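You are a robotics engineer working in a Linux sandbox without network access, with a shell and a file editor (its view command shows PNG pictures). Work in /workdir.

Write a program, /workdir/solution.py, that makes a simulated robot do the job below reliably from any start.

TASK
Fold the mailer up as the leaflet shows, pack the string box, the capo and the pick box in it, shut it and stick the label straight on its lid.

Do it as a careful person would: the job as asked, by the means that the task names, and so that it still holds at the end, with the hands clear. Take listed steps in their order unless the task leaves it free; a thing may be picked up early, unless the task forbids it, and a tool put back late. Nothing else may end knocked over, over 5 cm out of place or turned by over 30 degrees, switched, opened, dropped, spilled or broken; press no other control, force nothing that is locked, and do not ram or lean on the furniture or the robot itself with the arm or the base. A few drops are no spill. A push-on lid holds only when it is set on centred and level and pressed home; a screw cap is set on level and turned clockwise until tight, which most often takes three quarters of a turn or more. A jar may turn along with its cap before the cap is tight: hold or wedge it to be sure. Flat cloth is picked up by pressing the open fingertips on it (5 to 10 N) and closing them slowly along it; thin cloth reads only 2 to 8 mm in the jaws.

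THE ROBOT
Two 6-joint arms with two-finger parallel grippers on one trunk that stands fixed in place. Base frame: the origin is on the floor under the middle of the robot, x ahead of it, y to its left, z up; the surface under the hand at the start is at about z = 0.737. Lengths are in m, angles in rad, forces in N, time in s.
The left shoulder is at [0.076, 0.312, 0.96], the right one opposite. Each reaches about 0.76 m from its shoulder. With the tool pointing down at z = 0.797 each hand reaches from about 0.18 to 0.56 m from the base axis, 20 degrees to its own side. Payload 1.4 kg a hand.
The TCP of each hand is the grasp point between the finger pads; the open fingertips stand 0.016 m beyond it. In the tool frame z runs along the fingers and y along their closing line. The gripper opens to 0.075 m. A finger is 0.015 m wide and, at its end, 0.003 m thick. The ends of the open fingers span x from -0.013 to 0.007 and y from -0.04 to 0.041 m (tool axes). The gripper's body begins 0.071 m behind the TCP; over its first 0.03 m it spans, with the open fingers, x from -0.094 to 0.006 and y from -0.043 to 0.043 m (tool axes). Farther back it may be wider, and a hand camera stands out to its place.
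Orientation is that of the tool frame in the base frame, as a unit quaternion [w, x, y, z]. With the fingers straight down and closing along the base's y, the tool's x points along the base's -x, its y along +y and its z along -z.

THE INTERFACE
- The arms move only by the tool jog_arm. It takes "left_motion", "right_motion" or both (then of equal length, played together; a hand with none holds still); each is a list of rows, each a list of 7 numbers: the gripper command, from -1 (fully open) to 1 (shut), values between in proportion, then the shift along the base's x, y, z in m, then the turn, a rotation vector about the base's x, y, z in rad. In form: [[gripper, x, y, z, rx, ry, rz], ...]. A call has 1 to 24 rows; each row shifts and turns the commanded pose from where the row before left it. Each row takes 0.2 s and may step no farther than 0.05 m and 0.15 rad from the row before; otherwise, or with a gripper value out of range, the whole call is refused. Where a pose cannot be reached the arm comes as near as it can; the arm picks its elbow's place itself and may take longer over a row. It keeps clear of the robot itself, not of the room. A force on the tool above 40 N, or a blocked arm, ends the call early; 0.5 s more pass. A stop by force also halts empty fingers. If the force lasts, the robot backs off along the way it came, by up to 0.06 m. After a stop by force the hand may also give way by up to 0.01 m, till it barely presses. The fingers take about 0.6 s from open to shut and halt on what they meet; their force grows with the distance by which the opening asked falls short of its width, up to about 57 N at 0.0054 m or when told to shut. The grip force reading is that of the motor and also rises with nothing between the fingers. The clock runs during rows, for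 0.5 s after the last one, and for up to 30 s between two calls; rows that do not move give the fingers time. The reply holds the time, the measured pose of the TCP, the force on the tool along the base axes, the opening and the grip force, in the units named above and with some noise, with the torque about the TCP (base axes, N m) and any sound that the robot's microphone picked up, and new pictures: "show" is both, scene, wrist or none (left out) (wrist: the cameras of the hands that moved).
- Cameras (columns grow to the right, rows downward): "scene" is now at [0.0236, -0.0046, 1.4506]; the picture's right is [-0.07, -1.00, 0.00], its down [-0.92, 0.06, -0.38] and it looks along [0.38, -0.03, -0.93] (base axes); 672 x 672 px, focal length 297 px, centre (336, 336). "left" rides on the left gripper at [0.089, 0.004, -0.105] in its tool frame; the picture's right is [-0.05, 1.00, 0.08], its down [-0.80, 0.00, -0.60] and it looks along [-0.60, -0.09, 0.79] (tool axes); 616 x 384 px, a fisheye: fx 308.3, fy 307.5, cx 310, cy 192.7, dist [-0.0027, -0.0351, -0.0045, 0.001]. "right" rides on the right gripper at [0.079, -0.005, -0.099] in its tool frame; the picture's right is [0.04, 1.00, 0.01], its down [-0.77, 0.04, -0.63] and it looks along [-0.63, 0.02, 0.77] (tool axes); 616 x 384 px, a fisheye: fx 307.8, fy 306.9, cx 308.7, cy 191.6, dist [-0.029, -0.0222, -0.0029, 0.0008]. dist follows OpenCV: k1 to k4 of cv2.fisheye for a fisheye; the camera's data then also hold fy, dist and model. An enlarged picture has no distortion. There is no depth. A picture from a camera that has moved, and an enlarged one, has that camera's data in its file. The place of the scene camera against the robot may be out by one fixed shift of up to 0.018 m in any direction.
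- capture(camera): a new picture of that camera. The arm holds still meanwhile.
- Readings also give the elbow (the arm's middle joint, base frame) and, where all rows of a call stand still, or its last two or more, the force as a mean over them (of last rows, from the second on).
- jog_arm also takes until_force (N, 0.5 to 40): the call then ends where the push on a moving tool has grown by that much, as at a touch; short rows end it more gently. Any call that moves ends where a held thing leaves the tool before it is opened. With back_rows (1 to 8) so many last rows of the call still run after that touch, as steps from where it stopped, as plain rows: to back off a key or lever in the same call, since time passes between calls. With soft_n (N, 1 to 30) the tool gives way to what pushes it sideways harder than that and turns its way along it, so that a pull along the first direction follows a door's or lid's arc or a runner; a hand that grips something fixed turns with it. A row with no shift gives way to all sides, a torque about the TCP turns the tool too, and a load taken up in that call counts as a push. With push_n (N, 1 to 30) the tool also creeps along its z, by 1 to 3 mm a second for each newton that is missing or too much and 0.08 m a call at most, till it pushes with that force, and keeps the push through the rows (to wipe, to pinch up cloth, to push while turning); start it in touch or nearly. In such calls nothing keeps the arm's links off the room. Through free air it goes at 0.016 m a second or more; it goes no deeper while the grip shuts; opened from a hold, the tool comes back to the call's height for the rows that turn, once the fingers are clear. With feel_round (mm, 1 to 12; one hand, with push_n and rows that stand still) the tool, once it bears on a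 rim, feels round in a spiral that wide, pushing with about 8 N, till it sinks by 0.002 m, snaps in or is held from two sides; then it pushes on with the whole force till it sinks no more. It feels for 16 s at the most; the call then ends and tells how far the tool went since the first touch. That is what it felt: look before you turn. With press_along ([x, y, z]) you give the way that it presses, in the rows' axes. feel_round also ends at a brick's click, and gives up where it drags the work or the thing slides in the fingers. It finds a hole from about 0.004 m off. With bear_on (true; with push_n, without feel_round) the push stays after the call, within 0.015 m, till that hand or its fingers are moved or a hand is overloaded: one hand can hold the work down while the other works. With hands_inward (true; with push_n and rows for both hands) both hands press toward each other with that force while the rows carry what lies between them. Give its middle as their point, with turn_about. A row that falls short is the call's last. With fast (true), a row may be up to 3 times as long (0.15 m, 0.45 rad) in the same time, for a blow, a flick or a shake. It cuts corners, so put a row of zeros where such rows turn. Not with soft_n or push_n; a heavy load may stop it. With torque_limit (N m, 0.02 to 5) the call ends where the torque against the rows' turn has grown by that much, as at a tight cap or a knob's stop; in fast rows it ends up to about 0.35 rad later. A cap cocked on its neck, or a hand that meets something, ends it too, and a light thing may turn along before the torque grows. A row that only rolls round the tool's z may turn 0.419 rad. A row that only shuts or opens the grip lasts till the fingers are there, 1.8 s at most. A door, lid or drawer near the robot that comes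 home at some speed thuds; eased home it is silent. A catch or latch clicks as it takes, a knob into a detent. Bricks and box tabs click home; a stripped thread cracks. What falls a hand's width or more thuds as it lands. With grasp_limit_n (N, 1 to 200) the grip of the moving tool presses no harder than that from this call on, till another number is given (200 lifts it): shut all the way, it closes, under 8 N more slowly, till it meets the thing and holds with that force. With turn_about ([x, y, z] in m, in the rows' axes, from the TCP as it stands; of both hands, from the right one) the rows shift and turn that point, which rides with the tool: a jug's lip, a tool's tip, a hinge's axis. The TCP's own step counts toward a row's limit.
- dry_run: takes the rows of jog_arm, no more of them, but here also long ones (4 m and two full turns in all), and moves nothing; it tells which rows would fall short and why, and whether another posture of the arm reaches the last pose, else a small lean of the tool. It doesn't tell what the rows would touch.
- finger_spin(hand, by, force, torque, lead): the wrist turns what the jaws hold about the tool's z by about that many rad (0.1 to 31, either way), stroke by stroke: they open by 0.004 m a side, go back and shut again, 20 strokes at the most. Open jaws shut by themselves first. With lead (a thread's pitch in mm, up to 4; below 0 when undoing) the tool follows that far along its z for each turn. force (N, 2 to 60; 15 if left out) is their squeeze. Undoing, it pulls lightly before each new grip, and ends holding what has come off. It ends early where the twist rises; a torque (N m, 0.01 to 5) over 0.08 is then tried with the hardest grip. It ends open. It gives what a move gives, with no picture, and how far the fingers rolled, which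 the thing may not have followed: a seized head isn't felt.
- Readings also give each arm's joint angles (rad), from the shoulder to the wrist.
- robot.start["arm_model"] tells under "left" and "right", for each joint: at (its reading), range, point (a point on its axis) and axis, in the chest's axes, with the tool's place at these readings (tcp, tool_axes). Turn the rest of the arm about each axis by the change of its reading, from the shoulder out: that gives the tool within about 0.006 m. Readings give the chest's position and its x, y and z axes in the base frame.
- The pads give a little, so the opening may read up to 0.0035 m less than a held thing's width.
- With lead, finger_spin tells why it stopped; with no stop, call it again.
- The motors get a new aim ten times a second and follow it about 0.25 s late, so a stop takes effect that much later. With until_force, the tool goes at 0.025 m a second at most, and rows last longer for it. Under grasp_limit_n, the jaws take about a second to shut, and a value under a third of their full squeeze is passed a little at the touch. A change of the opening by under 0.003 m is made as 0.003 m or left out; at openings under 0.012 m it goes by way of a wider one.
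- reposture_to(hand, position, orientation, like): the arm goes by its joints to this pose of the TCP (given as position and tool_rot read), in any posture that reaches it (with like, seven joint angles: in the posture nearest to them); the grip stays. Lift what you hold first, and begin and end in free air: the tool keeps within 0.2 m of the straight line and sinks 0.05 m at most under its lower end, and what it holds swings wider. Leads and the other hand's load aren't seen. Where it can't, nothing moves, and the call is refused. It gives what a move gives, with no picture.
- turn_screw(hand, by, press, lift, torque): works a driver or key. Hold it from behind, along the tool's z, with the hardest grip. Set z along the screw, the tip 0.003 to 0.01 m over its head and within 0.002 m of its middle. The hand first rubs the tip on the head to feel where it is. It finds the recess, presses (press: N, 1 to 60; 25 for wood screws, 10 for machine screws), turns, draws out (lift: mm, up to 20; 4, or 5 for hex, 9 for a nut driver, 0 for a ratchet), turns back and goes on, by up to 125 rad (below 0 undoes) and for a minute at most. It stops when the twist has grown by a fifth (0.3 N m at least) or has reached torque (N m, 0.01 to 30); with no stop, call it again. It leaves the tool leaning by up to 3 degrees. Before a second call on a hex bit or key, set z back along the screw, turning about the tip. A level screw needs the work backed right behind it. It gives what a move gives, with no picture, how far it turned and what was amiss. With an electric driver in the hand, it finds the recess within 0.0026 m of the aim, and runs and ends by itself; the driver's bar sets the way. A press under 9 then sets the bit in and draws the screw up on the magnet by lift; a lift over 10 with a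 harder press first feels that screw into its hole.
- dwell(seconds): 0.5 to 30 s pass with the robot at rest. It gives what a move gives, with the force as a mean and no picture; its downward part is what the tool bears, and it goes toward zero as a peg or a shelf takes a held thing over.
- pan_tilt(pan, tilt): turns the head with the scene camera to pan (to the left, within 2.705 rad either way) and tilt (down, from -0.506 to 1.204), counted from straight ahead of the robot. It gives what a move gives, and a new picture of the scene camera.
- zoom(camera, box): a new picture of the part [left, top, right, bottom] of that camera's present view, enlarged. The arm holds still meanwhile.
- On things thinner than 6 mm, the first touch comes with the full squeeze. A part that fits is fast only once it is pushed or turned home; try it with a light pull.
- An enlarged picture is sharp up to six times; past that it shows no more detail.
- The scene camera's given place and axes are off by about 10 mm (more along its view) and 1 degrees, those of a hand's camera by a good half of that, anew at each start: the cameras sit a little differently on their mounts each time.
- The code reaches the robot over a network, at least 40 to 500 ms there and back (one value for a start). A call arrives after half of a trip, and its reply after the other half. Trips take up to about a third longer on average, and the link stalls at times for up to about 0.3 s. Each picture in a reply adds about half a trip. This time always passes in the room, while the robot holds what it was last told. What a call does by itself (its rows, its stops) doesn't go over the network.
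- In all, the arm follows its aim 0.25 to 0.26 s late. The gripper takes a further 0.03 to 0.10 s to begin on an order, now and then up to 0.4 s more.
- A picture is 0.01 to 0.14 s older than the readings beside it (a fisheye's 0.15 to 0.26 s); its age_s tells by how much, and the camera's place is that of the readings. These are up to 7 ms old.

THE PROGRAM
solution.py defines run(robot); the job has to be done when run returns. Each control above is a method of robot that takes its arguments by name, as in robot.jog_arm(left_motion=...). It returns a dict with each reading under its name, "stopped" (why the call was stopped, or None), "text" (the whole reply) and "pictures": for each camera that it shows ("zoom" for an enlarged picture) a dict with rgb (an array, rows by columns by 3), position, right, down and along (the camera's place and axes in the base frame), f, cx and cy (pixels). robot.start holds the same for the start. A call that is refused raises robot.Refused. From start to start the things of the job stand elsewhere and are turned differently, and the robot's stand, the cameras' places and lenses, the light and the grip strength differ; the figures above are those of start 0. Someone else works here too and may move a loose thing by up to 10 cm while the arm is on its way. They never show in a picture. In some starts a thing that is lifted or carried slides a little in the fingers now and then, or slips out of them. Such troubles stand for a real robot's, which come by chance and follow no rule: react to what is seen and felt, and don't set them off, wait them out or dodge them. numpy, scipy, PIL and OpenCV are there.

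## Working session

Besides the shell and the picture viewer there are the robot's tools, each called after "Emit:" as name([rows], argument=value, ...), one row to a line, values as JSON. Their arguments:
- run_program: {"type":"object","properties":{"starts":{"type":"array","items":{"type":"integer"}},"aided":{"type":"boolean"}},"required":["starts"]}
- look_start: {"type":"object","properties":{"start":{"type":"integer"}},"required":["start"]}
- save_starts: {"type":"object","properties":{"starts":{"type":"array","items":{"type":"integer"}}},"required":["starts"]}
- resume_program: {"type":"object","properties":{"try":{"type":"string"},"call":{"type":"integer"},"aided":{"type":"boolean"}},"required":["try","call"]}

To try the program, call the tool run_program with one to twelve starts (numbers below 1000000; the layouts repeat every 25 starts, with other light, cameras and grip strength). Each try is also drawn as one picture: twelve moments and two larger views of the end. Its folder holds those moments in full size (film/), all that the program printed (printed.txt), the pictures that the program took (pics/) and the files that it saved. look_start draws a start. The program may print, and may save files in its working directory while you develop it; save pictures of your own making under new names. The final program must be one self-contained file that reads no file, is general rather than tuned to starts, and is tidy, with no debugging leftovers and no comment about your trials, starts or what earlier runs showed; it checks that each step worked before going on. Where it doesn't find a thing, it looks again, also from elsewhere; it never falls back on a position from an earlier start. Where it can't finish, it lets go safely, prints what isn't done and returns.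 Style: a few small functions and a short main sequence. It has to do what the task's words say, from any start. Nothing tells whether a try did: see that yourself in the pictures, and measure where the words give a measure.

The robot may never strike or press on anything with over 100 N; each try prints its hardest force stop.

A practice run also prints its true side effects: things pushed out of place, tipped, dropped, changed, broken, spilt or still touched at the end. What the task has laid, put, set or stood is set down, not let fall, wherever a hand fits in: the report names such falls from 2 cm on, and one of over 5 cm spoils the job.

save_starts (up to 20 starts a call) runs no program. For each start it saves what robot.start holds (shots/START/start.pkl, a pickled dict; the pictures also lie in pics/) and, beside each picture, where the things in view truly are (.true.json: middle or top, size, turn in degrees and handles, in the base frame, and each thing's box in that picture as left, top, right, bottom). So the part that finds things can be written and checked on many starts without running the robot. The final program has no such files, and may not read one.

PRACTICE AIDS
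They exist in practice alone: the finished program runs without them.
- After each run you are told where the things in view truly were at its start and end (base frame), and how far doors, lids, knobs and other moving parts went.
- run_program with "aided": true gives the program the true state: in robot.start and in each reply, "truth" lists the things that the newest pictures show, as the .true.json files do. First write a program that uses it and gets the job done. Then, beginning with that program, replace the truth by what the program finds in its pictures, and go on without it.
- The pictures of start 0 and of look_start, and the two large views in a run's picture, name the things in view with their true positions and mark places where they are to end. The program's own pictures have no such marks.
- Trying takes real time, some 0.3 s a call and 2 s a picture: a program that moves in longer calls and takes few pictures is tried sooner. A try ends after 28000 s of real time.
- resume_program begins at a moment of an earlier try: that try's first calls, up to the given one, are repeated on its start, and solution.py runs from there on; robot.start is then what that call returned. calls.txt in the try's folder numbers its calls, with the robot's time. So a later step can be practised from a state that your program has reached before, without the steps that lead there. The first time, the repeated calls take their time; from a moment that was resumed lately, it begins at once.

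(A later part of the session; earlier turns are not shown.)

```bash
cd /workdir && cat src/e_*.py src/f_find.py
```

```text
# ---------------------------------------------------------------- moving

OPEN = 0.075


class Pose(NamedTuple):
    """A waypoint: the point between the fingertips, the tool's axes, the opening and the force to press with."""
    p: np.ndarray
    R: np.ndarray
    gap: float = 0.0
    force: np.ndarray = np.zeros(3)

    def toward(self, other, share):
        return Pose(self.p + (other.p - self.p) * share, rot(rotvec(other.R @ self.R.T) * share) @ self.R,
                    other.gap, self.force + (other.force - self.force) * share)

    def moved(self, by=0.0, **changes):
        return self._replace(p=self.p + by, **changes)

    def eased(self, by=0.0, **changes):
        """The pose without its force."""
        return self.moved(by, force=np.zeros(3), **changes)

    def back(self, distance, **changes):
        """The pose drawn back along the fingers."""
        return self.eased(-distance * self.R[:, 2], **changes)


class Way(list):
    """Waypoints in named stretches."""

    def __init__(self, **stretches):
        super().__init__(pose for stretch in stretches.values() for pose in stretch)
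        vars(self).update(stretches)

    def carried(self, R, t):
        return Way(**{name: [Pose(R @ pose.p + t, R @ pose.R, pose.gap, R @ pose.force) for pose in stretch]
                      for name, stretch in vars(self).items()})


class Block(NamedTuple):
    middle: np.ndarray
    axes: np.ndarray
    half: np.ndarray

    def distance(self, points):
        beyond = np.abs((points - self.middle) @ self.axes) - self.half
        return np.linalg.norm(np.maximum(beyond, 0), axis=-1) + np.minimum(beyond.max(-1), 0)


class Rig:
    """The robot, moved by true fingertip poses."""

    sounds = ""

    def __init__(self, robot):
        self.robot, self.now = robot, dict(robot.start)
        self.arms = {h: Arm(self.now, h) for h in HANDS}
        self.world = World(self.arms)
        self.sent = {h: read_pose(self.now, h) for h in HANDS}      # the command, as the readings would give it
        self.goal = {h: Pose(*self.sent[h], OPEN) for h in HANDS}   # where the fingertips are meant to be
        self.obstacles = {"robot": Block(A([0, 0, 0.868]), np.eye(3), A([0.185, 0.5, 0.035]))}
        self.table = Block(np.zeros(3), np.eye(3), A([2, 2, 2]))    # the space over the table, until its edge is seen
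        self.trim = {h: np.zeros(3) for h in HANDS}                 # what is added to make up for friction

    def call(self, control, **arguments):
        self.now.update(getattr(self.robot, control)(**arguments))
        self.sounds += "".join(re.findall(r"heard:.*", self.now["text"]))
        return self.now

    def heard(self, sound):
        """How often this was heard since the last asking."""
        count, self.sounds = self.sounds.count(sound), ""
        return count

    def gap(self, hand):
        return self.now[hand + "_finger_gap"]

    def joints(self, hand):
        return A(self.now[hand + "_joint angles"])[JOINTS]

    def pose(self, hand):
        self.world.reset(self.world.PLAY[hand], 0, 0)
        return self.world.true_pose(hand, self.joints(hand), *read_pose(self.now, hand))

    def command_for(self, hand, pose):
        """The command that brings the fingertips to a true pose and makes them press as wanted."""
        arm, q = self.arms[hand], self.world.joints_for(hand, pose.p, pose.R, pose.force)
        q -= arm.sag(q)
        if arm.slack(q) < -0.03:
            raise Trouble(f"the {hand} hand cannot reach {np.round(pose.p, 3).tolist()}")
        return arm.forward(np.clip(q, arm.range[:, 0] + 0.01, arm.range[:, 1] - 0.01))[:2]

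    def interpolate(self, ways, step, turn, last):
        """Cut the hands' ways into steps that they take together."""
        steps = {h: [] for h in ways}
        for k in range(max(map(len, ways.values()))):
            to = {h: way[min(k, len(way) - 1)] for h, way in ways.items()}
            n = max(max((np.linalg.norm(to[h].p - last[h].p) + 0.002 * np.linalg.norm(to[h].force - last[h].force)) / step,
                        np.linalg.norm(rotvec(to[h].R @ last[h].R.T)) / turn, k == 0 or to[h].gap != last[h].gap) for h in ways)
            for h in ways:
                steps[h] += [last[h].toward(to[h], s) for s in np.linspace(0, 1, int(np.ceil(n - 1e-3)) + 1)[1:]]
            last = to
        return steps

    def rows(self, hand, poses):
        """The rows that take a hand's command through these poses."""
        rows = []
        for pose, (p1, R1) in [(pose, self.command_for(hand, pose.moved(self.trim[hand]))) for pose in poses]:
            p0, R0 = self.sent[hand]
            shift, spin = p1 - R1 @ TIP - (p0 - R0 @ TIP), rotvec(R1 @ R0.T)
            shift, spin = shift / max(1, np.linalg.norm(shift) / 0.0499), spin / max(1, np.linalg.norm(spin) / 0.1499)
            self.sent[hand], self.goal[hand] = (p0 - R0 @ TIP + shift + rot(spin) @ R0 @ TIP, rot(spin) @ R0), pose
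            rows.append([float(n) for n in (1 - 2 * pose.gap / OPEN, *shift, *spin)])
        return rows

    def move(self, ways, step=0.035, turn=0.13, wait=0, **options):
        """Take the hands along their waypoints. A stop takes both hands' commands back to where they are."""
        steps = {h: way + way[-1:] * wait for h, way in self.interpolate(ways, step, turn, self.goal).items()}
        while any(steps.values()):
            self.call("jog_arm", **{h + "_motion": self.rows(h, way[:24]) for h, way in steps.items()}, **options)
            done, stopped = 24, self.now["stopped"]
            if stopped or "out of reach" in self.now["text"]:
                meant = dict(self.goal)
                for h in HANDS:
                    if stopped or h + " hand out of reach" in self.now["text"]:
                        self.sent[h], self.goal[h] = read_pose(self.now, h), Pose(*self.pose(h), meant[h].gap)
                        self.trim[h] = np.zeros(3)
                slip = re.search(r"row (\d+).*left the tool", stopped or "")
                if not slip:
                    raise Trouble("an arm was stopped on its way")
                done = int(slip[1])
                self.move({h: [steps[h][done - 1] if h in steps else meant[h]] for h in HANDS}, step=0.015)
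            steps = {h: way[done:] for h, way in steps.items()}

    def push(self, hand, way, **options):
        """Move a hand that pushes the card, while the hand that holds the card down pushes back."""
        hold = self.goal[OTHER[hand]]
        self.move({hand: way, OTHER[hand]: [hold.moved(force=hold.force * UP - 0.8 * pose.force * LEVEL) for pose in way]}, **options)

    def settle(self, *hands, within=0.0015, most=0.008):
        """Make up for the joints' friction; a hand that presses down keeps its height."""
        for _ in range(4):
            miss = {h: (self.goal[h].p - self.pose(h)[0]) * (LEVEL if self.goal[h].force.any() else 1) for h in hands}
            miss = {h: m for h, m in miss.items() if np.linalg.norm(m) > within}
            if not miss:
                return
            for h in miss:
                self.trim[h] = np.clip(self.trim[h] + miss[h], -most, most)
            self.move({h: [self.goal[h]] for h in miss})

    def track(self, hand, way, stride=0.014, most=0.03):
        """Push card along waypoints, making up for what the hand stays behind, while the other hand holds against it."""
        other, path = OTHER[hand], self.interpolate({hand: way}, stride / 8, 0.035, self.goal)[hand]
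        places, (p0, R0) = A([pose.p for pose in path]), self.pose(other)
        reached, stalls, drift = 0, 0, np.zeros(3)
        while reached < len(path) - 2 and stalls < 4:
            aim = min(reached + 8, len(path) - 1)
            self.push(hand, [path[aim].moved(drift)], step=stride / 1.5)
            p1, R1 = self.pose(other)
            drift = (p1 - p0 + np.cross(rotvec(R1 @ R0.T) * UP, places[aim] - p0) * (self.gap(other) > 0.001)) * LEVEL
            trim = self.trim[hand] + 0.8 * (self.goal[hand].p - self.pose(hand)[0])
            self.trim[hand] = trim / max(1, np.linalg.norm(trim) / most)
            misses = np.linalg.norm(places[reached:aim + 1] + drift - self.pose(hand)[0], axis=1)
            gain = (misses - 1e-4 * np.arange(len(misses))).argmin()
            reached, stalls = reached + gain, 0 if gain else stalls + 1
            self.watch(hand, drift)
        self.world.x[self.world.BOX][:3] += (self.pose(other)[0] - p0) * LEVEL

    def watch(self, hand, drift):
        pass

    def room(self, points):
        return np.min([block.distance(points) for block in self.obstacles.values()], 0)

    def rate(self, hand, options, card, tips=False):
        """Costs and ball centres of a hand's options (dislike, waypoints), leaving the other arm out."""
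        arm, first = self.arms[hand], 0 if tips else 2
        p, R, gap, force = (A([[pose[k] for pose in way] for _, way in options]) for k in range(4))
        q, sent = arm.inverse(p, R), self.world.joints_for(hand, p, R, force)
        slack, centres = np.minimum(arm.slack(q), arm.slack(sent)).min(1), arm.balls(q, gap)
        lowest = (R[:, :, 2] @ HAND_CORNERS.T + gap[..., None] * (R[:, :, 2] @ CORNER_SPREAD.T)).min(2) + p[..., 2]
        support = np.where(force[..., 2] < -1, -self.table.distance(p), 1)
        room = np.min([2 * (lowest - self.at(0, 0, 4)[2]), (self.room(centres) - RADII).min(2), support], (0, 2))
        cost, fit = np.full(len(options), np.inf), (slack > 0.01) & (room > -0.003)
        near = (cKDTree(card).query(centres[fit, :, first:], distance_upper_bound=0.06)[0] - RADII[first:]).min(2)
        cost[fit] = short(near, 0.008, 0.005).sum(1)
        cost += A([o[0] for o in options]) + short(room, 0.02, 0.006) + short(slack, 0.2, 0.07)
        return cost, np.stack([centres, arm.balls(sent, gap)], 2)

    def weigh(self, plans, tips=False, least=np.inf):
        """The least cost of the hands' plans (options, card to keep clear of) together, and the ways that have it."""
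        plans, rated, ways = {**plans, **{h: ([(0, [self.goal[h]])], None) for h in HANDS if h not in plans}}, [], None
        for hand, (options, card) in plans.items():
            cost, balls = self.rate(hand, options, [-UP] if card is None else card, tips)
            rated.append((hand, np.zeros(1) if card is None else cost, balls))
            if rated[-1][1].min() >= least:
                return np.inf, None
        (one, cost1, balls1), (two, cost2, balls2) = sorted(rated, key=lambda r: len(r[1]))
        for i in np.argsort(cost1)[:30]:
            for rivals in np.array_split(np.argsort(cost2), 1 + len(cost2) // 100):
                rivals = rivals[cost1[i] + cost2[rivals] < least]
                if not len(rivals):
                    break
                apart = distance_apart(balls1[i], balls2[rivals])
                cost = np.where(apart > -0.003, cost1[i] + cost2[rivals] + short(apart, 0.04, 0.006), np.inf)
                if cost.min() < least:
                    least, ways = cost.min(), {one: plans[one][0][i][1], two: plans[two][0][rivals[cost.argmin()]][1]}
        return (least, ways) if ways else (np.inf, None)

    def best(self, plans, tips=False):
        ways = self.weigh(plans, tips)[1]
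        if not ways:
            raise Trouble("the arms have no room for a move")
        return {h: ways[h] for h in plans}

    def travel(self, targets):
        """Take the hands to these poses through free air."""
        def ways(hand):
            arm, a, b = self.arms[hand], self.goal[hand], targets[hand]
            q0, q1 = arm.inverse(a.p, a.R), arm.inverse(b.p, b.R)
            for lift, aside, fold_in in product((0, 0.07, 0.15, 0.25, 0.4, 0.6), (0, 0.15, 0.35), (0, 0.5, 1)):
                detour = A([-aside, -lift * (1 + fold_in), lift * fold_in * 1.2, 0, 0, 0])
                q = q0 + np.outer([0, 0, 0.15, 0.3, 0.5, 0.7, 0.85, 1, 1], q1 - q0) + np.outer([0.5, *[1] * 7, 0.5], detour)
                q = np.clip(q, arm.range[:, 0] + 0.13, arm.range[:, 1] - 0.13)
                yield 4 * np.abs(detour).sum(), [Pose(p, R, b.gap) for p, R in zip(*arm.forward(q)[:2])] + [b]
        moving = [h for h in targets if not np.allclose(targets[h].p, self.goal[h].p)]
        if moving:
            self.trim.update({h: np.zeros(3) for h in moving})
            self.move(self.best({h: (list(ways(h)), self.world.card()) for h in moving}, tips=True), step=0.045, turn=0.145)

    def parked(self, hand, swing=0.9):
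        """A pose out of the head's sight of the table, turned as near to this far outward as there is room."""
        options = [(3 * abs(angle - swing), [Pose(self.arms[hand].points[0] * LEVEL + turn @ [0.235, 0, 0.95], turn @ DOWN, OPEN)])
                   for angle in np.arange(-0.7, 1.3, 0.1) for turn in [rot(-UP * SIDE[hand] * angle)]]
        return options[self.rate(hand, options, [-UP])[0].argmin()][1][0]

    def park(self, swing=0.9):
        self.travel({h: self.parked(h, swing) for h in HANDS})

    def view(self, name):
        self.call("dwell", seconds=0.5)
        return self.world.aim(View(self.call("capture", camera=name)["pictures"][name], name, self.now, self.arms))

    def close_view(self, centre, half):
        """An enlarged picture of the scene around a point."""
        head = self.head
        head.p, head.R = head.told
        uv, size = head.project(centre), head.f[0] * half / ((centre - head.p) @ head.R[:, 2])
        corner = np.clip(uv - size, 0, A(head.rgb.shape[1::-1]) - 1 - 2 * size).astype(int)
        box = [int(n) for n in (*corner, *(corner + int(2 * size)))]
        return self.world.aim(View(self.call("zoom", camera="scene", box=box)["pictures"]["zoom"], "scene", self.now, self.arms))

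    def turn_head(self, pan, tilt):
        self.head = View(self.call("pan_tilt", pan=pan, tilt=tilt)["pictures"]["scene"], "scene", self.now, self.arms)
        return self.head

    # Places and ways in the mailer's frame (mm, degrees).

    def at(self, u, v, w=0):
        R, t = self.world.box()
        return t + R @ A([u, v, w]) / 1000

    def way(self, u, v, w=0):
        return self.world.box()[0] @ unit([u, v, w])

    def local(self, p):
        R, t = self.world.box()
        return (p - t) @ R * 1000

# ---------------------------------------------------------------- finding things

TABLE = 0.74        # the table's height, to within 0.015 m
LABEL_HEIGHT = 0.0744
# The things to pack: size, and weights of log red, green and blue whose least sum marks the colour.
ITEMS = {"string box": ((0.086, 0.043, 0.020), [(1, -1, 0), (0.6, 0, -0.6)]),
         "pick box": ((0.055, 0.038, 0.020), [(-1, 1, 0), (0, 1, -1)]),
         "capo": ((0.070, 0.040, 0.022), [(-1, 0, 1), (0, -1, 1)])}
NAME_FIELD = A([0.885, 0.455])      # the share of their length and width that the white field on top takes up


def rectangle(length, width, n=8):
    """Points along a rectangle's sides and their outward normals."""
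    s = (np.arange(n) + 0.5) / n - 0.5
    rows = A([(length * (a / 2 + b * t), width * (b / 2 + a * t), 0, a, b, 0) for a, b in ((1, 0), (0, 1), (-1, 0), (0, -1)) for t in s])
    return rows[:, :3], rows[:, 3:]


def search_outline(view, image, outline, z, yaws, region, step=0.005):
    """Score, place and yaw where a level outline at height z best matches steps down in an image, within (x0, x1, y0, y1)."""
    grid = np.stack(np.meshgrid(np.arange(-0.1, 1.2, step), np.arange(-0.9, 1.1, step), [z], indexing="ij"), -1)[:, :, 0]
    uv = view.project(grid)
    slope = np.stack(np.gradient(cv2.GaussianBlur(sample(image, uv), (0, 0), 1.2)), -1) * view.sees(uv)[..., None]
    slope = (slope / (np.linalg.norm(slope, axis=-1, keepdims=True) + 0.03)).astype(np.float32)
    allowed = (grid[..., 0] > region[0]) & (grid[..., 0] < region[1]) & (grid[..., 1] > region[2]) & (grid[..., 1] < region[3])
    n, found = int(np.linalg.norm(outline[0], axis=1).max() / step) + 1, []
    for yaw in yaws:
        points, normals = (a @ rot(UP * yaw).T[:, :2] for a in outline)
        kernel = np.zeros((2 * n + 1, 2 * n + 1, 2), np.float32)
        np.add.at(kernel, tuple((np.round(points / step).astype(int) + n).T), -normals / len(points))
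        score = sum(cv2.filter2D(slope[..., k], -1, kernel[..., k]) for k in (0, 1)) * allowed
        found.append((score.max(), grid.reshape(-1, 3)[score.argmax()], yaw))
    return max(found, key=lambda f: f[0])


def find_rectangles(view, image, size, centre, far):
    """The level rectangles of about this size, around centre and at its height, that are bright in an image; the plainest first."""
    step = max(far / 400, size[1] / 100)
    grid = centre + np.stack(np.meshgrid(*[np.arange(-far, far, step)] * 2, 0), -1)[:, :, 0]
    uv, found = view.project(grid), []
    plan = np.where(view.sees(uv), sample(image, uv), image.min())
    for level in np.arange(np.percentile(image, 20), plan.max(), 0.03):
        for outline in cv2.findContours((plan > level).astype(np.uint8), cv2.RETR_LIST, cv2.CHAIN_APPROX_SIMPLE)[0]:
            if not 0.7 < -cv2.contourArea(outline, True) * step ** 2 / np.prod(size) < 1.5:
                continue
            corner = outline.min((0, 1)) - 1
            solid = cv2.fillPoly(np.zeros(np.ptp(outline, (0, 1))[::-1] + 3, np.uint8), [outline - corner], 1)
            solid = np.argwhere(cv2.morphologyEx(solid, cv2.MORPH_OPEN, disc(size[1] / 4 / step)).T) + corner
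            (x, y), (a, b), yaw = cv2.minAreaRect(solid if len(solid) else corner[None])
            sides = A([max(a, b), min(a, b), 0]) * step
            if np.abs(sides[:2] / size - 1).max() < 0.17 and len(solid) > 0.9 * (a + 0.5) * (b + 0.5):
                found.append(Block(grid[0, 0] + [x * step, y * step, 0], rot(UP * rad((yaw + 90 * (a >= b)) % 180 - 90)), sides / 2))
    groups = {tuple(k for k, b in enumerate(found) if np.linalg.norm(b.middle - a.middle) < size[1] / 2) for a in found}
    return [found[group[len(group) // 2]] for group in sorted(groups, key=len, reverse=True) if len(group) > 2]


def find_label(view, centre, far):
    return next(iter(find_rectangles(view, whiteness(view.rgb), (0.09, 0.06), centre + UP * LABEL_HEIGHT, far)), None)


def find_item(name, view, centre, far):
    """Find a box by the white field on its top and the colour of its rim."""
    (*size, height), weights = ITEMS[name]
    colour, found = (np.log(view.rgb + 8.0) @ A(weights).T).min(2), [(0, None)]
    fields = find_rectangles(view, whiteness(view.rgb), size * NAME_FIELD, centre + UP * (height + 0.004), far)
    for (middle, axes, half), side in product(fields, (1, -1)):
        half = A([*half[:2] / NAME_FIELD, height / 2])
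        middle = middle + axes @ (half * [0, 0.3 * side, -1])
        rim, out = (a @ axes.T for a in rectangle(*2 * half[:2] - 0.004))
        rim += middle - np.outer(np.sign(((view.p - middle - rim) * out).sum(1)), UP * half[2])
        tints = sample(colour, view.project(rim))
        if np.percentile(tints, 75) > 0.2:
            found.append((tints.mean(), Block(middle, axes, half)))
    return max(found, key=lambda f: f[0])[1]


def locate(rig, name, near):
    """Find a thing with the head's camera: first near a place, then all over the table, with the arms here and there."""
    find, table = find_label if name == "label" else partial(find_item, name), rig.at(0, 0) * UP
    spots = sorted(([0.52, y, 0] for y in (0.65, 0.35, 0.05, -0.25, -0.55)), key=lambda spot: abs(spot[1] - near[1]))
    for swing, count in ((0.9, 2), (-0.4, 5), (0.9, 5), (0.3, 5)):
        rig.park(swing)
        for centre in A([near * LEVEL] + spots[:count]) + table:
            found = find(rig.close_view(centre, 0.25), centre, 0.27)
            if found:
                return found
    raise Trouble(f"the {name} is not to be seen")


def find_border(view, image, z, length, region):
    """The space beyond the line across the table at which an image steps up."""
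    line = np.outer(np.linspace(-0.5, 0.5, 41), [0, length, 0])
    _, middle, yaw = search_outline(view, image, (line, 0 * line + [-1, 0, 0]), z, rad(np.arange(-27, 28, 1.5)), region)
    return Block(middle + rot(UP * yaw) @ [0.5, 0, 0], rot(UP * yaw), A([0.5, length, 0.3]))


def note_label(rig, label):
    rig.obstacles["label"] = label
    rig.obstacles["feeder"] = Block(label.middle + label.axes @ [0.038, 0, -0.037], label.axes, A([0.06, 0.061, 0.037]))
    rig.obstacles["room"] = Block(label.middle + label.axes @ [0, -0.74, 0], label.axes, A([1, 0.5, 0.23]))


def survey(rig):
    """Find what stands on the table, and its front edge."""
    things, middle = rig.obstacles, rig.at(0, 0)
    note_label(rig, locate(rig, "label", middle + [0.09, -0.31, 0]))
    near = middle + [0.05, 0.33, 0]
    for name in ITEMS:
        things[name] = locate(rig, name, near)
        near = things[name].middle * LEVEL + middle * UP
    view, row = rig.close_view(near, 0.25), things["pick box"].middle - things["string box"].middle
    trays = [tray for tray in find_rectangles(view, brownness(view.rgb), (0.28, 0.17), near + UP * 0.005, 0.25) if tray.distance(near) < 0.02]
    tray = trays[0] if trays else Block(near, frame(UP, x=row), A([0.15, 0.095, 0]))
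    things["tray"] = tray._replace(half=tray.half + UP * 0.005)
    view, y = rig.close_view(middle + [0.1, 0, 0], 0.5), middle[1]
    rig.table = find_border(view, -brownness(view.rgb), middle[2], 0.8, (0.17, middle[0] - 0.05, y - 0.01, y + 0.01))
    things["leaflet"] = find_border(view, whiteness(view.rgb), middle[2], 0.36, (middle[0] + 0.2, middle[0] + 0.5, y - 0.2, y + 0.2))


def find_blank(rig):
    """Lay the cut pattern on the blank in the head's pictures."""
    world, cut = rig.world, ~EDGE_CREASE & ~EDGE_SLIT & (EDGE_PANEL > 0)
    outline = EDGE_POINT[cut], np.cross(EDGE_WAY[cut], UP)
    for swing in (0.9, 0.9, 0.3):
        view = rig.turn_head(0, 1.15)
        _, middle, yaw = search_outline(view, brownness(view.rgb), outline, TABLE, rad(np.arange(-270, 90, 3)), (0.2, 0.75, -0.45, 0.45))
        world.reset(world.BOX, [*middle, 0, 0, yaw], [0.03, 0.03, 0.012, 0, 0, 0.06])
        rig.obstacles.setdefault("room", Block(middle - [0, 0.98, 0], np.eye(3), A([1, 0.5, 0.3])))
        rig.park(swing)
        if world.see(rig.close_view(rig.at(0, 60), 0.29), WIDE):
            return
    raise Trouble("the flat mailer is not to be seen")


def calibrate(rig, hand):
    """Show the blank to a hand's camera from many sides, to learn where that hand truly is."""
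    world, arm, poses = rig.world, rig.arms[hand], []
    for (u, v), (tilt, R) in product(((-50, 0), (50, 0), (0, 60), (0, 130)), LEANS):
        sight = R @ [-0.089, 0, 0.121]
        if tilt < 50 and sight[2] < -0.09:
            poses.append(Pose(rig.at(u, v) + sight * 0.09 / sight[2], R, OPEN))
    cost, balls = rig.rate(hand, [(0, [pose]) for pose in poses], world.card())
    poses = [pose for pose, c, room in zip(poses, cost, rig.room(balls) - RADII) if c < 0.5 and room.min() > 0.05]
    joints = A([arm.inverse(pose.p, pose.R) for pose in poses]) * [1.5, 1, 1, 1, 1.5, 0.7]
    visited, views = [np.linalg.norm(joints - joints.mean(0), axis=1).argmin()], []
    while len(views) < 8 and len(visited) < 14:
        rig.travel({hand: poses[visited[-1]], OTHER[hand]: rig.parked(OTHER[hand])})
        view = rig.view(hand)
        if world.see(view, WIDE, world.search_turn(view)):
            views.append(view)
        apart = np.linalg.norm(joints[:, None] - joints[visited], axis=2)
        visited.append((apart.min(1) - 0.25 * apart[:, -1]).argmax())
    return len(views) > 5 and world.see_fingertips(views)


def get_bearings(rig):
    """Find everything and learn the errors of the arms and cameras, over again if the blank does not stay where it was."""
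    for _ in range(3):
        rig.world = World(rig.arms)
        find_blank(rig)
        survey(rig)
        if all(calibrate(rig, hand) for hand in HANDS):
            rig.park()
            if rig.world.see(rig.close_view(rig.at(0, 60), 0.29)):
                rig.world.reset(slice(None), rig.world.x, 0)
                return survey(rig)
    raise Trouble("the cameras do not agree on where the blank lies")


def look(rig, *searches):
    """Find the mailer again with the head's camera. Each search holds, for some creases, the angles to choose from."""
    world = rig.world
    worked = (world.x[world.FOLDS] > rad(25)) | (A(CREASES) == "lid") & (world.angle("back") > 25)
    world.reset(world.FOLDS, world.x[world.FOLDS], rad(1.5) * worked)
    before = world.x.copy(), world.P.copy()
    for far, turn in ((0.024, 7.5), (0.12, 30)):
        view = rig.close_view(rig.at(0, 50, 30), 0.25 + far)
        world.expect(30, **{name: np.mean(angles) for choices in searches for name, angles in choices.items()})
        world.search_box(view, far, turn)
        for choices in searches:
            world.search_folds(view, choices)
        if world.see(view):
            return
        world.x, world.P = (a.copy() for a in before)
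    raise Trouble("the mailer is not to be made out")
```

```bash
cd /workdir && cat src/f_fold.py src/g_*.py src/h_*.py src/i_*.py src/j_*.py
```

```text
# ---------------------------------------------------------------- handling card

LEANS = [(tilt, leaning([np.cos(toward), np.sin(toward), 0], tilt, roll)) for tilt in (0, 15, 30, 43, 55)
         for toward in rad(np.arange(0, 360 if tilt else 1, 30)) for roll in range(-120, 121, 30)]


class Hinge:
    """Places and tool axes about a point of a crease as it lies now (mm, degrees; 0 is unfolded)."""

    def __init__(self, rig, name, place, side=1):
        parent, (u, v), (a, b), _ = PANELS[name]
        R, t = rig.world.panels()[parent]
        self.point = t + R @ A([place if a else u, v if a else place, CARD / 2]) / 1000
        self.axis, self.flat = R @ [a, b, 0] * side, R @ [-b, a, 0] * side

    def along(self, angle):
        return rot(self.axis * rad(angle)) @ self.flat

    def at(self, radius, angle, ahead=0.0):
        return self.point + (self.along(angle) * radius + self.along(angle + 90) * ahead) / 1000

    def tool(self, angle, lean, camera):
        """The hand stands out at this angle, closes across the crease, leans along it and has its camera that way."""
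        return frame(-self.along(angle) - self.axis * np.tan(rad(lean)), x=self.axis * camera)

    def pushing(self, length, angle, R, gap, overlap=14):
        """The pose in which one open finger's pad, reaching that far over the panel's far edge, holds it at this angle."""
        z, y = R[:, 2], R[:, 1] * np.sign(np.cross(R[:, 1], R[:, 2]) @ self.axis)
        inward = z / np.linalg.norm(np.cross(z, self.axis)) if z @ self.along(angle + 90) < 0 else -self.along(angle)
        return Pose(self.at(length, angle, -CARD / 2) + inward * overlap / 1000 + y * gap / 2, R, gap)

    def turned(self, pose, angle, force=0.0):
        R = rot(self.axis * rad(angle))
        arm = R @ (pose.p - self.point)
        return Pose(self.point + arm, R @ pose.R, pose.gap, force * unit(np.cross(self.axis, arm)))


def pin_options(rig, spots, force):
    """Ways for a hand to hold the card down at one of these spots (dislike, u, v)."""
    return [(dislike + (tilt / 35) ** 2, [Pose(p + 0.02 * UP, R), Pose(p, R, 0.0, -force * UP)])
            for dislike, u, v in spots for p in [rig.at(u, v, CARD)] for tilt, R in LEANS]


def above(pose, height=0.015):
    return pose.moved(UP * height, force=np.zeros(3))


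def press_down(rig, poses):
    """Touch the card first and only then bear on it, so that it does not slide."""
    rig.move({h: [above(p, 0.004), above(p, -0.003), p] for h, p in poses.items()}, step=0.008)


def let_up(rig, *hands):
    rig.move({h: [above(rig.goal[h], 0), above(rig.goal[h], 0.02)] for h in hands}, step=0.015)


def set_to(rig, hand, options, spots, force, handled, **degrees):
    """Choose a hand's way, bring it to the beginning, and let the other hand hold the card down clear of the fold."""
    other, world = OTHER[hand], rig.world
    ways = rig.best({hand: options, other: pin_options(rig, spots, force)}, {hand: world.card(handled), other: world.card(**degrees)})
    rig.travel({hand: ways[hand][0], other: ways[other][0]})
    press_down(rig, {other: ways[other][1]})
    return ways[hand]


def slide(rig, shift, turn):
    """Carry the flat blank over the table under both hands."""
    R0, t0 = rig.world.box()
    motion = [(rot(UP * turn * s), t0 + shift * s) for s in np.linspace(0, 1, 5)]
    options = {h: [] for h in HANDS}
    for hand, (u, v) in product(HANDS, [(-125, 0), (125, 0), (-70, -88), (70, -88), (-70, 88), (70, 88), (0, -88), (0, 140)]):
        track = [t + R @ R0 @ A([u, v, CARD]) / 1000 for R, t in motion]
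        dislike = 3 + SIDE[hand] * (track[2] - motion[2][1])[1] / 0.04
        options[hand] += [(dislike + (tilt / 25) ** 2, [Pose(p, R, 0.0, -5 * UP) for p in track]) for tilt, R in LEANS[::2] if dislike < 3]
    ways = rig.best(options)
    rig.travel({h: above(way[0]) for h, way in ways.items()})
    press_down(rig, {h: way[0] for h, way in ways.items()})
    rig.move({h: [b.moved(force=2.5 * unit(b.p - a.p + 1e-9) - 5 * UP) for a, b in zip(way, way[1:])] + way[-1:]
              for h, way in ways.items()}, step=0.012)
    let_up(rig, *HANDS)
    rig.world.x[rig.world.BOX] += [*shift, 0, 0, turn]
    rig.world.loosen(0.01, 4)


def prise_way(hinge, radius, angle, lean, camera, grip=4.5):
    """One finger's pad presses on a flat panel's cut edge and takes it up by friction."""
    R = hinge.tool(84, lean, camera)
    finger = R[:, 1] * np.sign(R[:, 1] @ hinge.flat) * 0.025 - UP * 0.006 * abs(np.sin(rad(lean)))

    def pose(r, a, height, inward=0.0, lift=0.0):
        return Pose(hinge.at(radius + r, a) + UP * (height - CARD / 2) / 1000 - finger, R, 0.05,
                    lift * hinge.along(a + 90) - inward * hinge.along(a))
    return [pose(7, 0, 22), pose(4, 0, 4), pose(4, 0, -4), pose(4, 0, -2, 0, -3.5), pose(-1, 0, -2, grip, -3.5), pose(-1, 0, 7, grip, 1)] + [
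        pose(-1, angle * s, 0, grip, 1) for s in (0.3, 0.5, 0.75, 1)]


def prise(rig, hand, way):
    """Take a flat panel up by its edge; a finger that slips over the edge shoots inward and tries again."""
    inward = unit(way[4].force * LEVEL)
    for attempt in range(5):
        rig.move({hand: way[:2]}, step=0.012)
        rig.settle(hand, within=0.0012)
        rig.push(hand, way[2:4], step=0.004)
        rig.push(hand, way[4:5], step=0.004, wait=2)
        before = (rig.pose(hand)[0] - way[5].p) @ inward
        rig.push(hand, way[5:6], step=0.004)
        print("prise %.4f %.4f" % (before, (rig.pose(hand)[0] - way[5].p) @ inward))
        if (rig.pose(hand)[0] - way[5].p) @ inward < min(0.009, before + 0.004):
            return rig.push(hand, way[6:], step=0.01)
        rig.push(hand, [way[0].moved(inward * 0.02)], step=0.012)
    raise Trouble("a flap does not come up from the table")


FINGER_EDGES = np.concatenate([np.linspace(b[k], b[k + 4], 12) for b in hand_blocks(0)[:2] for k in range(12)])


def sweep_way(hinge, radius, angles, R, depth, out=None):
    """Shut fingers push a panel round its crease. They reach behind it by depth, past its far edge or the one facing out."""
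    hull = FINGER_EDGES @ R.T * 1000

    def pose(angle):
        behind = hull[hull @ (hinge.along(angle) if out is None else out) < depth]
        return Pose(hinge.at(radius, angle, -(behind @ hinge.along(angle + 90)).max()), R)
    return [pose(a) for a in angles]
# ---------------------------------------------------------------- front and back walls

END = {"left": "L", "right": "R"}
FORE = {"front": -1, "back": 1}


def tilted(rig, toward, tilt, camera):
    """Tool axes for a hand that leans by tilt toward a way (u, v), with its camera toward a way (u, v, w)."""
    return frame(-rig.way(*toward) * np.sin(rad(tilt)) - UP * np.cos(rad(tilt)), x=rig.way(*camera))


def ear_handle_options(rig, hand, wall):
    """Ways to prise an ear up, take it by its faces, tip its wall up with it and press it flat again."""
    name, crease, f = wall[0] + "ear" + END[hand], Hinge(rig, wall, 0), FORE[wall]
    edge, ear = Hinge(rig, name, 82 * f), Hinge(rig, name, 87 * f)
    for slant, lean, camera, lift in product((-8, 0, 8), (-24, -12, 0, 12, 24), (1, -1), (44, 54)):
        R, way = ear.tool(56, lean, camera), prise_way(edge, 57.2, 56, slant, camera, 3.5)
        way += [ear.pushing(r, 0, R, 0.07, 0).moved(UP * h) for r, h in ((70, 0.03), (63, 0.004), (45, 0.004))] + [Pose(ear.at(25, 56), R)]
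        way += [crease.turned(way[-1], a) for a in (lift / 2, lift)]
        way += [way[-1].moved(-0.045 * way[-1].R[:, 2], gap=0.04)]
        way += [Pose(rig.at(SIDE[hand] * u, f * v, w), way[0].R) for u, v, w in ((128, 58, 70), (132, 64, 30), (138, 69, 4))]
        yield (slant / 5) ** 2 + abs(lean) / 20 + (54 - lift) / 5, way


def front_sweep_options(rig, hand, peak):
    """Ways to push the front wall up and over with one open finger."""
    start = rig.world.angle("front")
    for u, lean, camera, first in product((26, 45), (-30, -15, 0, 15, 30), (1, -1), (62, 72)):
        wall = Hinge(rig, "front", SIDE[hand] * u)
        way = [wall.pushing(55, a, wall.tool(np.interp(a, (20, 110), (first, 90)), lean, camera), 0.035, 12)
               .moved(force=f * wall.along(a + 90)) for a, f in zip(np.linspace(start, peak, 11), [0] + [4.5] * 10)]
        yield (lean / 25) ** 2 + first / 10 + u / 10 - 8.8, [way[0].moved(rig.way(0, -1) * 0.012 + UP * h) for h in (0.045, 0)] + way


def lid_raise_options(rig, hand, peak):
    """Ways to take the lid, and the back wall with it, up by a finger behind its wing."""
    s, start = SIDE[hand], rig.world.angle("back")
    for near, far, tilt, first in product((-0.6, -0.35, -0.1), (-0.1, 0.1), (60, 70), (54, 64)):
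        way = []
        for angle in (start - 3, *np.linspace(start + 10, peak, 6)):
            def varied(*values):
                return np.interp(angle, (start, 40, 70, 100), values)
            R = tilted(rig, (s, varied(near, near / 2, far, far)), varied(first, 80, 75, tilt), (0, -1, 0))
            u = varied(113, 110, 103, 96)
            hinge = Hinge(rig, "back", s * u)
            pose = sweep_way(hinge, varied(130, 130, 125, 120), [angle], R, 133 - u, rig.way(s, 0))[0]
            way.append(pose.moved(UP * max(0, rig.at(0, 0, 3)[2] - pose.p[2]), force=varied(0, 2, 2, 2) * hinge.along(angle + 90)))
        yield (64 - first) / 5 - 2 * near - 4 * far, [way[0].moved(rig.way(s, 0, 0.8) * 0.06), way[0].moved(rig.way(s, 0, 0.2) * 0.03)] + way + [
            above(way[-2], 0), above(way[-4], 0), above(way[-4], 0).moved(rig.way(s, 0) * 0.055)]


def lid_over_options(rig, hand, peak):
    """Ways to lay the standing lid over the floor, by a finger that slides from behind its tuck flap toward the wall."""
    s, start = SIDE[hand], rig.world.angle("back")
    for toward, first, camera in product((-0.25, -0.05, 0.15), (55, 68, 80), (0, 1, 3)):
        way = []
        for angle, r, u, tilt, roll, force in (
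                (start - 5, 190, 56, first, 0, 0), (start + 12, 190, 56, first, 0, 1), (88, 190, 56, first, 0, 1),
                (100, 190, 56, first, 0, 1), (113, 188, 56, first, 0, 1.2), (128, 175, 55, 50, 0.1, 1.3),
                (139, 135, 45, 35, 0.3, 1.7), (149, 95, 35, 25, 0.7, 2.4), (peak, 68, 30, 20, 1, 3.5)):
            hinge, R = Hinge(rig, "back", s * u), tilted(rig, (s, toward), tilt, (s * roll * camera, -1, 0))
            way.append(sweep_way(hinge, r, [angle], R, 27, rig.way(s, 0))[0].moved(force=force * hinge.along(angle + 90)))
        yield 1 - camera / 3 - 4 * toward, [way[0].moved(rig.way(s, 0) * 0.05)] + way + [above(pose, 0) for pose in way[-2:0:-1]] + [
            above(way[1], 0).moved(rig.way(s, 0) * 0.05)]
# ---------------------------------------------------------------- ears and side walls

def ear_fold_options(rig, hand, wall, peak):
    """Ways to push an ear of a standing wall round with the shut fingers."""
    s, f = SIDE[hand], FORE[wall]
    name = wall[0] + "ear" + END[hand]
    ear, upward = Hinge(rig, name, 86 * f), Hinge(rig, wall, 0).along(rig.world.angle(wall))
    for first, last, roll in product(((25, 0), (45, 0), (45, 0.4)), ((20, 0), (30, -1), (30, -4), (42, -1.5)), range(-120, 121, 30)):
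        way = []
        for angle in np.linspace(rig.world.angle(name) - 16, peak, 10):
            a, b = (Pose(UP, leaning(rig.way(s, toward * (f > 0)), tilt, roll)) for tilt, toward in (first, last))
            way += sweep_way(ear, 43, [angle], a.toward(b, np.interp(angle, (30, 130), (0, 1))).R, 21, upward)
        yield (first[0] / 40) ** 2 + (last[0] / 40) ** 2, [way[0].moved(-0.04 * way[0].R[:, 2])] + way + [way[-3].moved(-0.045 * way[-3].R[:, 2])]


def side_lift_options(rig, hand):
    """Ways to prise a side flap up, take its inner wall by the faces and bend both of its main creases."""
    s, outer = SIDE[hand], Hinge(rig, "outer" + END[hand], -8)

    def top(angle):
        hinge = Hinge(rig, "outer" + END[hand], -8)
        hinge.point = outer.at(55, angle)
        return hinge
    for slant, lean, camera in product((-8, 0, 8), (0, 12, 24, 32), (s, -s)):
        def held(angle, direction, radius=25, gap=0.0, force=0.0):
            return Pose(top(angle).at(radius, direction), outer.tool(direction, s * lean, camera), gap, force * outer.along(angle + 90))
        way = prise_way(outer, 114.6, 20, slant, camera, 8)[:6] + [
            prise_way(top(7), 59.6, a, np.interp(a, (20, 80), (slant, s * lean)), camera, grip)[-1]
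            for a, grip in ((10, 7), (30, 5.5), (48, 4.5), (65, 4), (80, 3.5), (93, 2.5))]
        R = outer.tool(72, s * lean, camera)
        way += [top(0).pushing(r, a, R, gap, 0) for r, a, gap in ((82, 75, 0.05), (82, 55, 0), (82, 30, 0), (69, 8, 0))]
        way += [top(lift).pushing(59.6, a, R, 0, 16).moved(force=1.8 * outer.along(a + 90))
                for a, lift in ((45, 7), (75, 7), (100, 6), (120, 4), (140, 1), (155, 0), (168, 0))]
        way += [top(0).pushing(59.6, a, R, 0, 16) for a in (150, 120, 90, 60)]
        way += [held(0, 80, 80), held(0, 88, 75, 0.06), held(0, 88, gap=0.06), held(0, 88)]
        way += [held(20, 94, force=4.5), held(42, 98, force=4.5), held(62, 102, force=4)]
        way += [held(34, 100), held(30, 100, gap=0.04), held(30, 92, 75, OPEN)]
        yield (slant / 5) ** 2 + lean / 20, way


def side_roll_options(rig, hand):
    """Ways to stand a side wall up with one finger, tip its inner wall over with the other and squeeze it home."""
    s, start = SIDE[hand], rig.world.angle("outer" + END[hand])
    for place, lean, camera in product((-6, -16), (12, 20, 28), (s, -s)):
        outer = Hinge(rig, "outer" + END[hand], place)

        def fork(angle, tool, gap=OPEN, overlap=12, force=3.5, length=56):
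            pose = outer.pushing(length, angle, outer.tool(tool, s * lean, camera), max(gap, 0.0094), overlap)
            return pose.moved(gap=gap, force=force * outer.along(angle + 90))
        way = [fork(start, 85, overlap=-30, force=0, length=75), fork(start - 6, 65, overlap=-15, force=0, length=66), fork(start - 10, 55, overlap=8, force=0)]
        way += [fork(35, 52), fork(55, 46), fork(72, 40), fork(85, 36)]
        way += [fork(angle, tool, gap, overlap, 2.5) for angle, tool, gap, overlap in (
            (84, 36, 0.04, 12), (84, 55, 0.04, 13), (84, 72, 0.04, 16), (85, 84, 0.044, 22), (86, 90, 0.044, 32), (87, 90, 0.04, 42))]
        way += [fork(88, 90, 0, 42, 1), fork(90, 93, 0, 50, 0)]
        yield (lean / 25) ** 2 - place / 20, way + [fork(90, 90, 0.03, overlap, 0).moved(outer.flat * 0.008) for overlap in (48, -25)]


def press_home(rig, hand, squeeze, deep):
    """Work the inner wall in over the ears, then stroke it down till its tabs click into the floor."""
    for attempt in range(8):
        rig.move({hand: [squeeze]}, step=0.008, wait=4, grasp_limit_n=200)
        gap = rig.gap(hand)
        if gap < 0.012:
            rig.move({hand: [squeeze, deep.moved(force=-18 * UP)]}, step=0.012, wait=4, grasp_limit_n=22)
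            rig.move({hand: [deep]}, step=0.015)
            if rig.heard("click"):
                return
        rig.move({hand: [squeeze.moved(gap=gap + 0.016)]}, step=0.008, wait=1, grasp_limit_n=200)
    raise Trouble("a side wall does not click in")


def take_wall(rig, hand):
    """Grip a finished side wall."""
    s, options = SIDE[hand], []
    for place, lean in product((-24,), (20, 26)):
        outer = Hinge(rig, "outer" + END[hand], place)
        grip = Pose(outer.at(18, 90, 3.3), outer.tool(90, s * lean, s))
        options.append(((lean / 25) ** 2 - place / 20, [grip.moved(-0.06 * grip.R[:, 2], gap=0.04), grip.moved(gap=0.04), grip]))
    way = rig.best({hand: options}, {hand: rig.world.card([name for name in PANELS if name[-1] == END[hand] and "wing" not in name])})[hand]
    rig.travel({hand: way[0]})
    rig.move({hand: way[1:]}, step=0.02, wait=3)


def carry(rig, hand, shift, turn):
    """Draw the mailer over the table by the wall that the hand holds."""
    middle, grip = rig.at(0, 0), rig.goal[hand]
    way = [Pose(middle + shift * k + rot(UP * turn * k) @ (grip.p - middle), rot(UP * turn * k) @ grip.R) for k in np.linspace(0, 1, 5)]
    rig.move(rig.best({hand: [(0, way)]}), step=0.015, turn=0.08)
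    rig.world.x[rig.world.BOX] += [*shift, 0, 0, turn]
    rig.world.loosen(0.01, 4)


def bear_on(rig, hand, force):
    """Press the held wall down, with a twist that keeps the mailer's far end on the table too."""
    p, R = rig.pose(hand)
    rig.move({hand: [Pose(p, rot(rig.way(0, -SIDE[hand]) * force * 0.005) @ R, 0.0, -force * UP)]}, step=0.012)
# ---------------------------------------------------------------- packing

SLOT = {"string box": 52, "pick box": -54, "capo": -2}      # where each thing goes, along u (mm)


def pack_options(rig, thing, u):
    """Ways to take a thing by its sides and set it down in the mailer, its length from front to back."""
    middle, axes, half = thing
    across = np.arctan2(*(rig.way(0, 1) @ axes)[1::-1]) % np.pi
    for quarter, lean, side, v, turn in product(range(4), (-30, -15, 0, 15, 25, 35), (0, -7, 7, -14, 14), (4, -10), (across, across - np.pi)):
        width, base = 2 * half[1 - quarter % 2], axes @ rot(UP * quarter * np.pi / 2)
        if width > 0.063 or v - half[0] * 1000 < -45:
            continue
        level = base @ rot([0, -rad(lean), 0]) @ DOWN
        pick = Pose(middle + UP * (0.007 - half[2]), rot(base[:, 0] * rad(side)) @ level, min(width + 0.026, OPEN))
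        place = Pose(rig.at(u, v, CARD + 7 + abs(u) / 25), rot(rig.way(0, -1) * u / 440) @ rot(UP * turn) @ level)
        way = [pick.moved(-0.06 * pick.R[:, 2]), pick, pick.moved(gap=0.0), pick.moved(UP * 0.025, gap=0.0)]
        way += [Pose(pick.p + (place.p - pick.p) * k + UP * 0.072, rot(UP * turn * k) @ level) for k in (0.1, 0.4, 0.7, 1)]
        way += [place.moved(UP * 0.026), place] + [place.moved(UP * h, gap=width + 0.007) for h in (0, 0.07)]
        yield (lean / 25) ** 2 + (side / 5) ** 2 + (4 - v) / 10 + 3 * (quarter % 2), way


def pack(rig, name):
    hand = "left"
    way = rig.best({hand: list(pack_options(rig, rig.obstacles.pop(name), SLOT[name]))})[hand]
    rig.travel({hand: way[0]})
    rig.view(hand)
    rig.move({hand: [way[1].toward(way[0], 0.3)]})
    rig.settle(hand, within=0.0015)
    rig.move({hand: way[1:2]}, step=0.012)
    rig.move({hand: way[2:3]}, wait=5, grasp_limit_n=10)
    rig.move({hand: way[3:9]}, step=0.025, turn=0.12)
    rig.settle(hand, within=0.0015)
    rig.view(hand)
    rig.move({hand: way[9:10]}, step=0.01)
    rig.move({hand: way[10:]}, step=0.015)
    rig.trim[hand] *= 0
# ---------------------------------------------------------------- the lid

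def backstop_options(rig, hand):
    """Ways to stand the shut fingers on the table right behind the back wall."""
    s = SIDE[hand]
    for u, tilt, away in product((38, 48), (44, 52), (0.02, 0.15)):
        stop = Pose(rig.at(s * u, 74, 1), tilted(rig, (s, away), tilt, (0, -1, 0)), 0.0, -10 * UP)
        yield u / 10 - 3.8 + 5 * away, [above(stop, 0.02).moved(rig.way(s, 0.4) * far) for far in (0.09, 0.01)] + [stop]


def wing_options(rig, hand, peak):
    """Ways to take a wing of the standing lid by its faces from above and bend it in."""
    name, s = "wing" + END[hand], SIDE[hand]
    wing, start = Hinge(rig, name, 198), rig.world.angle(name)
    for lean in (50, 58, 65):
        def held(angle, gap=0.0, back=0.0):
            R = wing.tool(angle, -s * lean, s)
            return Pose(wing.at(29, angle) - back * R[:, 2], R, gap)
        yield (lean - 50) / 4, [held(start, 0.04, 0.05), held(start, 0.04)] + [held(angle) for angle in np.linspace(start, peak, 8)] + [
            held(90), held(90, 0.03), held(90, 0.03, 0.06)]


def tuck_options(rig, hand):
    """Ways to take the tuck flap by its faces and bend it forward."""
    s, a, b = SIDE[hand], rig.world.angle("lid"), rig.world.angle("tuck")
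    for u, lean, camera, peak in product((0, s * 25), (0, 15, 30, 42), (1, -1), (105, 96, 87)):
        lid, tuck = Hinge(rig, "lid", u), Hinge(rig, "lid", u)

        def held(angle, bend, radius=27, gap=0.0):
            tuck.point = lid.at(119.5, angle)
            return Pose(tuck.at(radius, angle + bend), tuck.tool(angle + bend, s * lean, camera), gap)
        way = [held(a, b, 75, 0.05), held(a, b, gap=0.05)] + [held(*angles) for angles in np.linspace((a, b), (-6, peak), 6)]
        yield (lean / 30) ** 2 + (105 - peak) / 4 + abs(u) / 50, way + [held(0, 0.58 * peak, r, gap) for r, gap in ((27, 0), (27, 0.04), (75, 0.04))]


def shut_options(rig, hand):
    """Ways to lead the lid down with one finger on the tuck flap, steering that in behind the front wall, and the other on the lid."""
    s, a, b = SIDE[hand], rig.world.angle("lid"), rig.world.angle("tuck")
    play = rig.way(0, 1) * (rig.local(rig.pose(OTHER[hand])[0])[1] - 68) / 1000
    for lean, camera in product((0, 12, 24, 34), (1, -1)):
        lid, tuck, way = Hinge(rig, "lid", -s * 45), Hinge(rig, "lid", -s * 45), []
        for angle, bend, tool, gap, back, down in (
                (a, b, 10, 0.05, 0, 0), (a + 12, b + 8, 10, 0.05, 0, 1), (30, 78, 10, 0.05, 0, 2.5), (41, 100, 16, 0.046, 2, 2.5),
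                (49, 116, 22, 0.039, 2.3, 2.3), (57, 119, 26, 0.039, 2, 2), (66, 118, 30, 0.039, 1.5, 2), (75, 116, 32, 0.039, 1.5, 2)):
            tuck.point, R = lid.at(119.5, angle) + play * (back > 0), lid.tool(tool, s * lean, camera)
            way.append(Pose(tuck.at(38, angle + bend, -CARD / 2) - gap / 2 * lid.along(tool + 90), R, gap, back * rig.way(0, 1) - down * UP))
        way += [lid.pushing(119.5, angle, lid.tool(tool, s * lean, camera), gap, reach).moved(play, force=-down * UP)
                for angle, tool, gap, reach, down in ((75, 12, 0.044, 40, 1.5), (77, -8, 0.06, 42, 1.5), (91, -8, 0.06, 42, 4))]
        yield (lean / 20) ** 2, [way[0].moved(-far * lid.along(a + b + 110)) for far in (0.03, 0.007)] + way + [above(way[-1], 0.07)]
```

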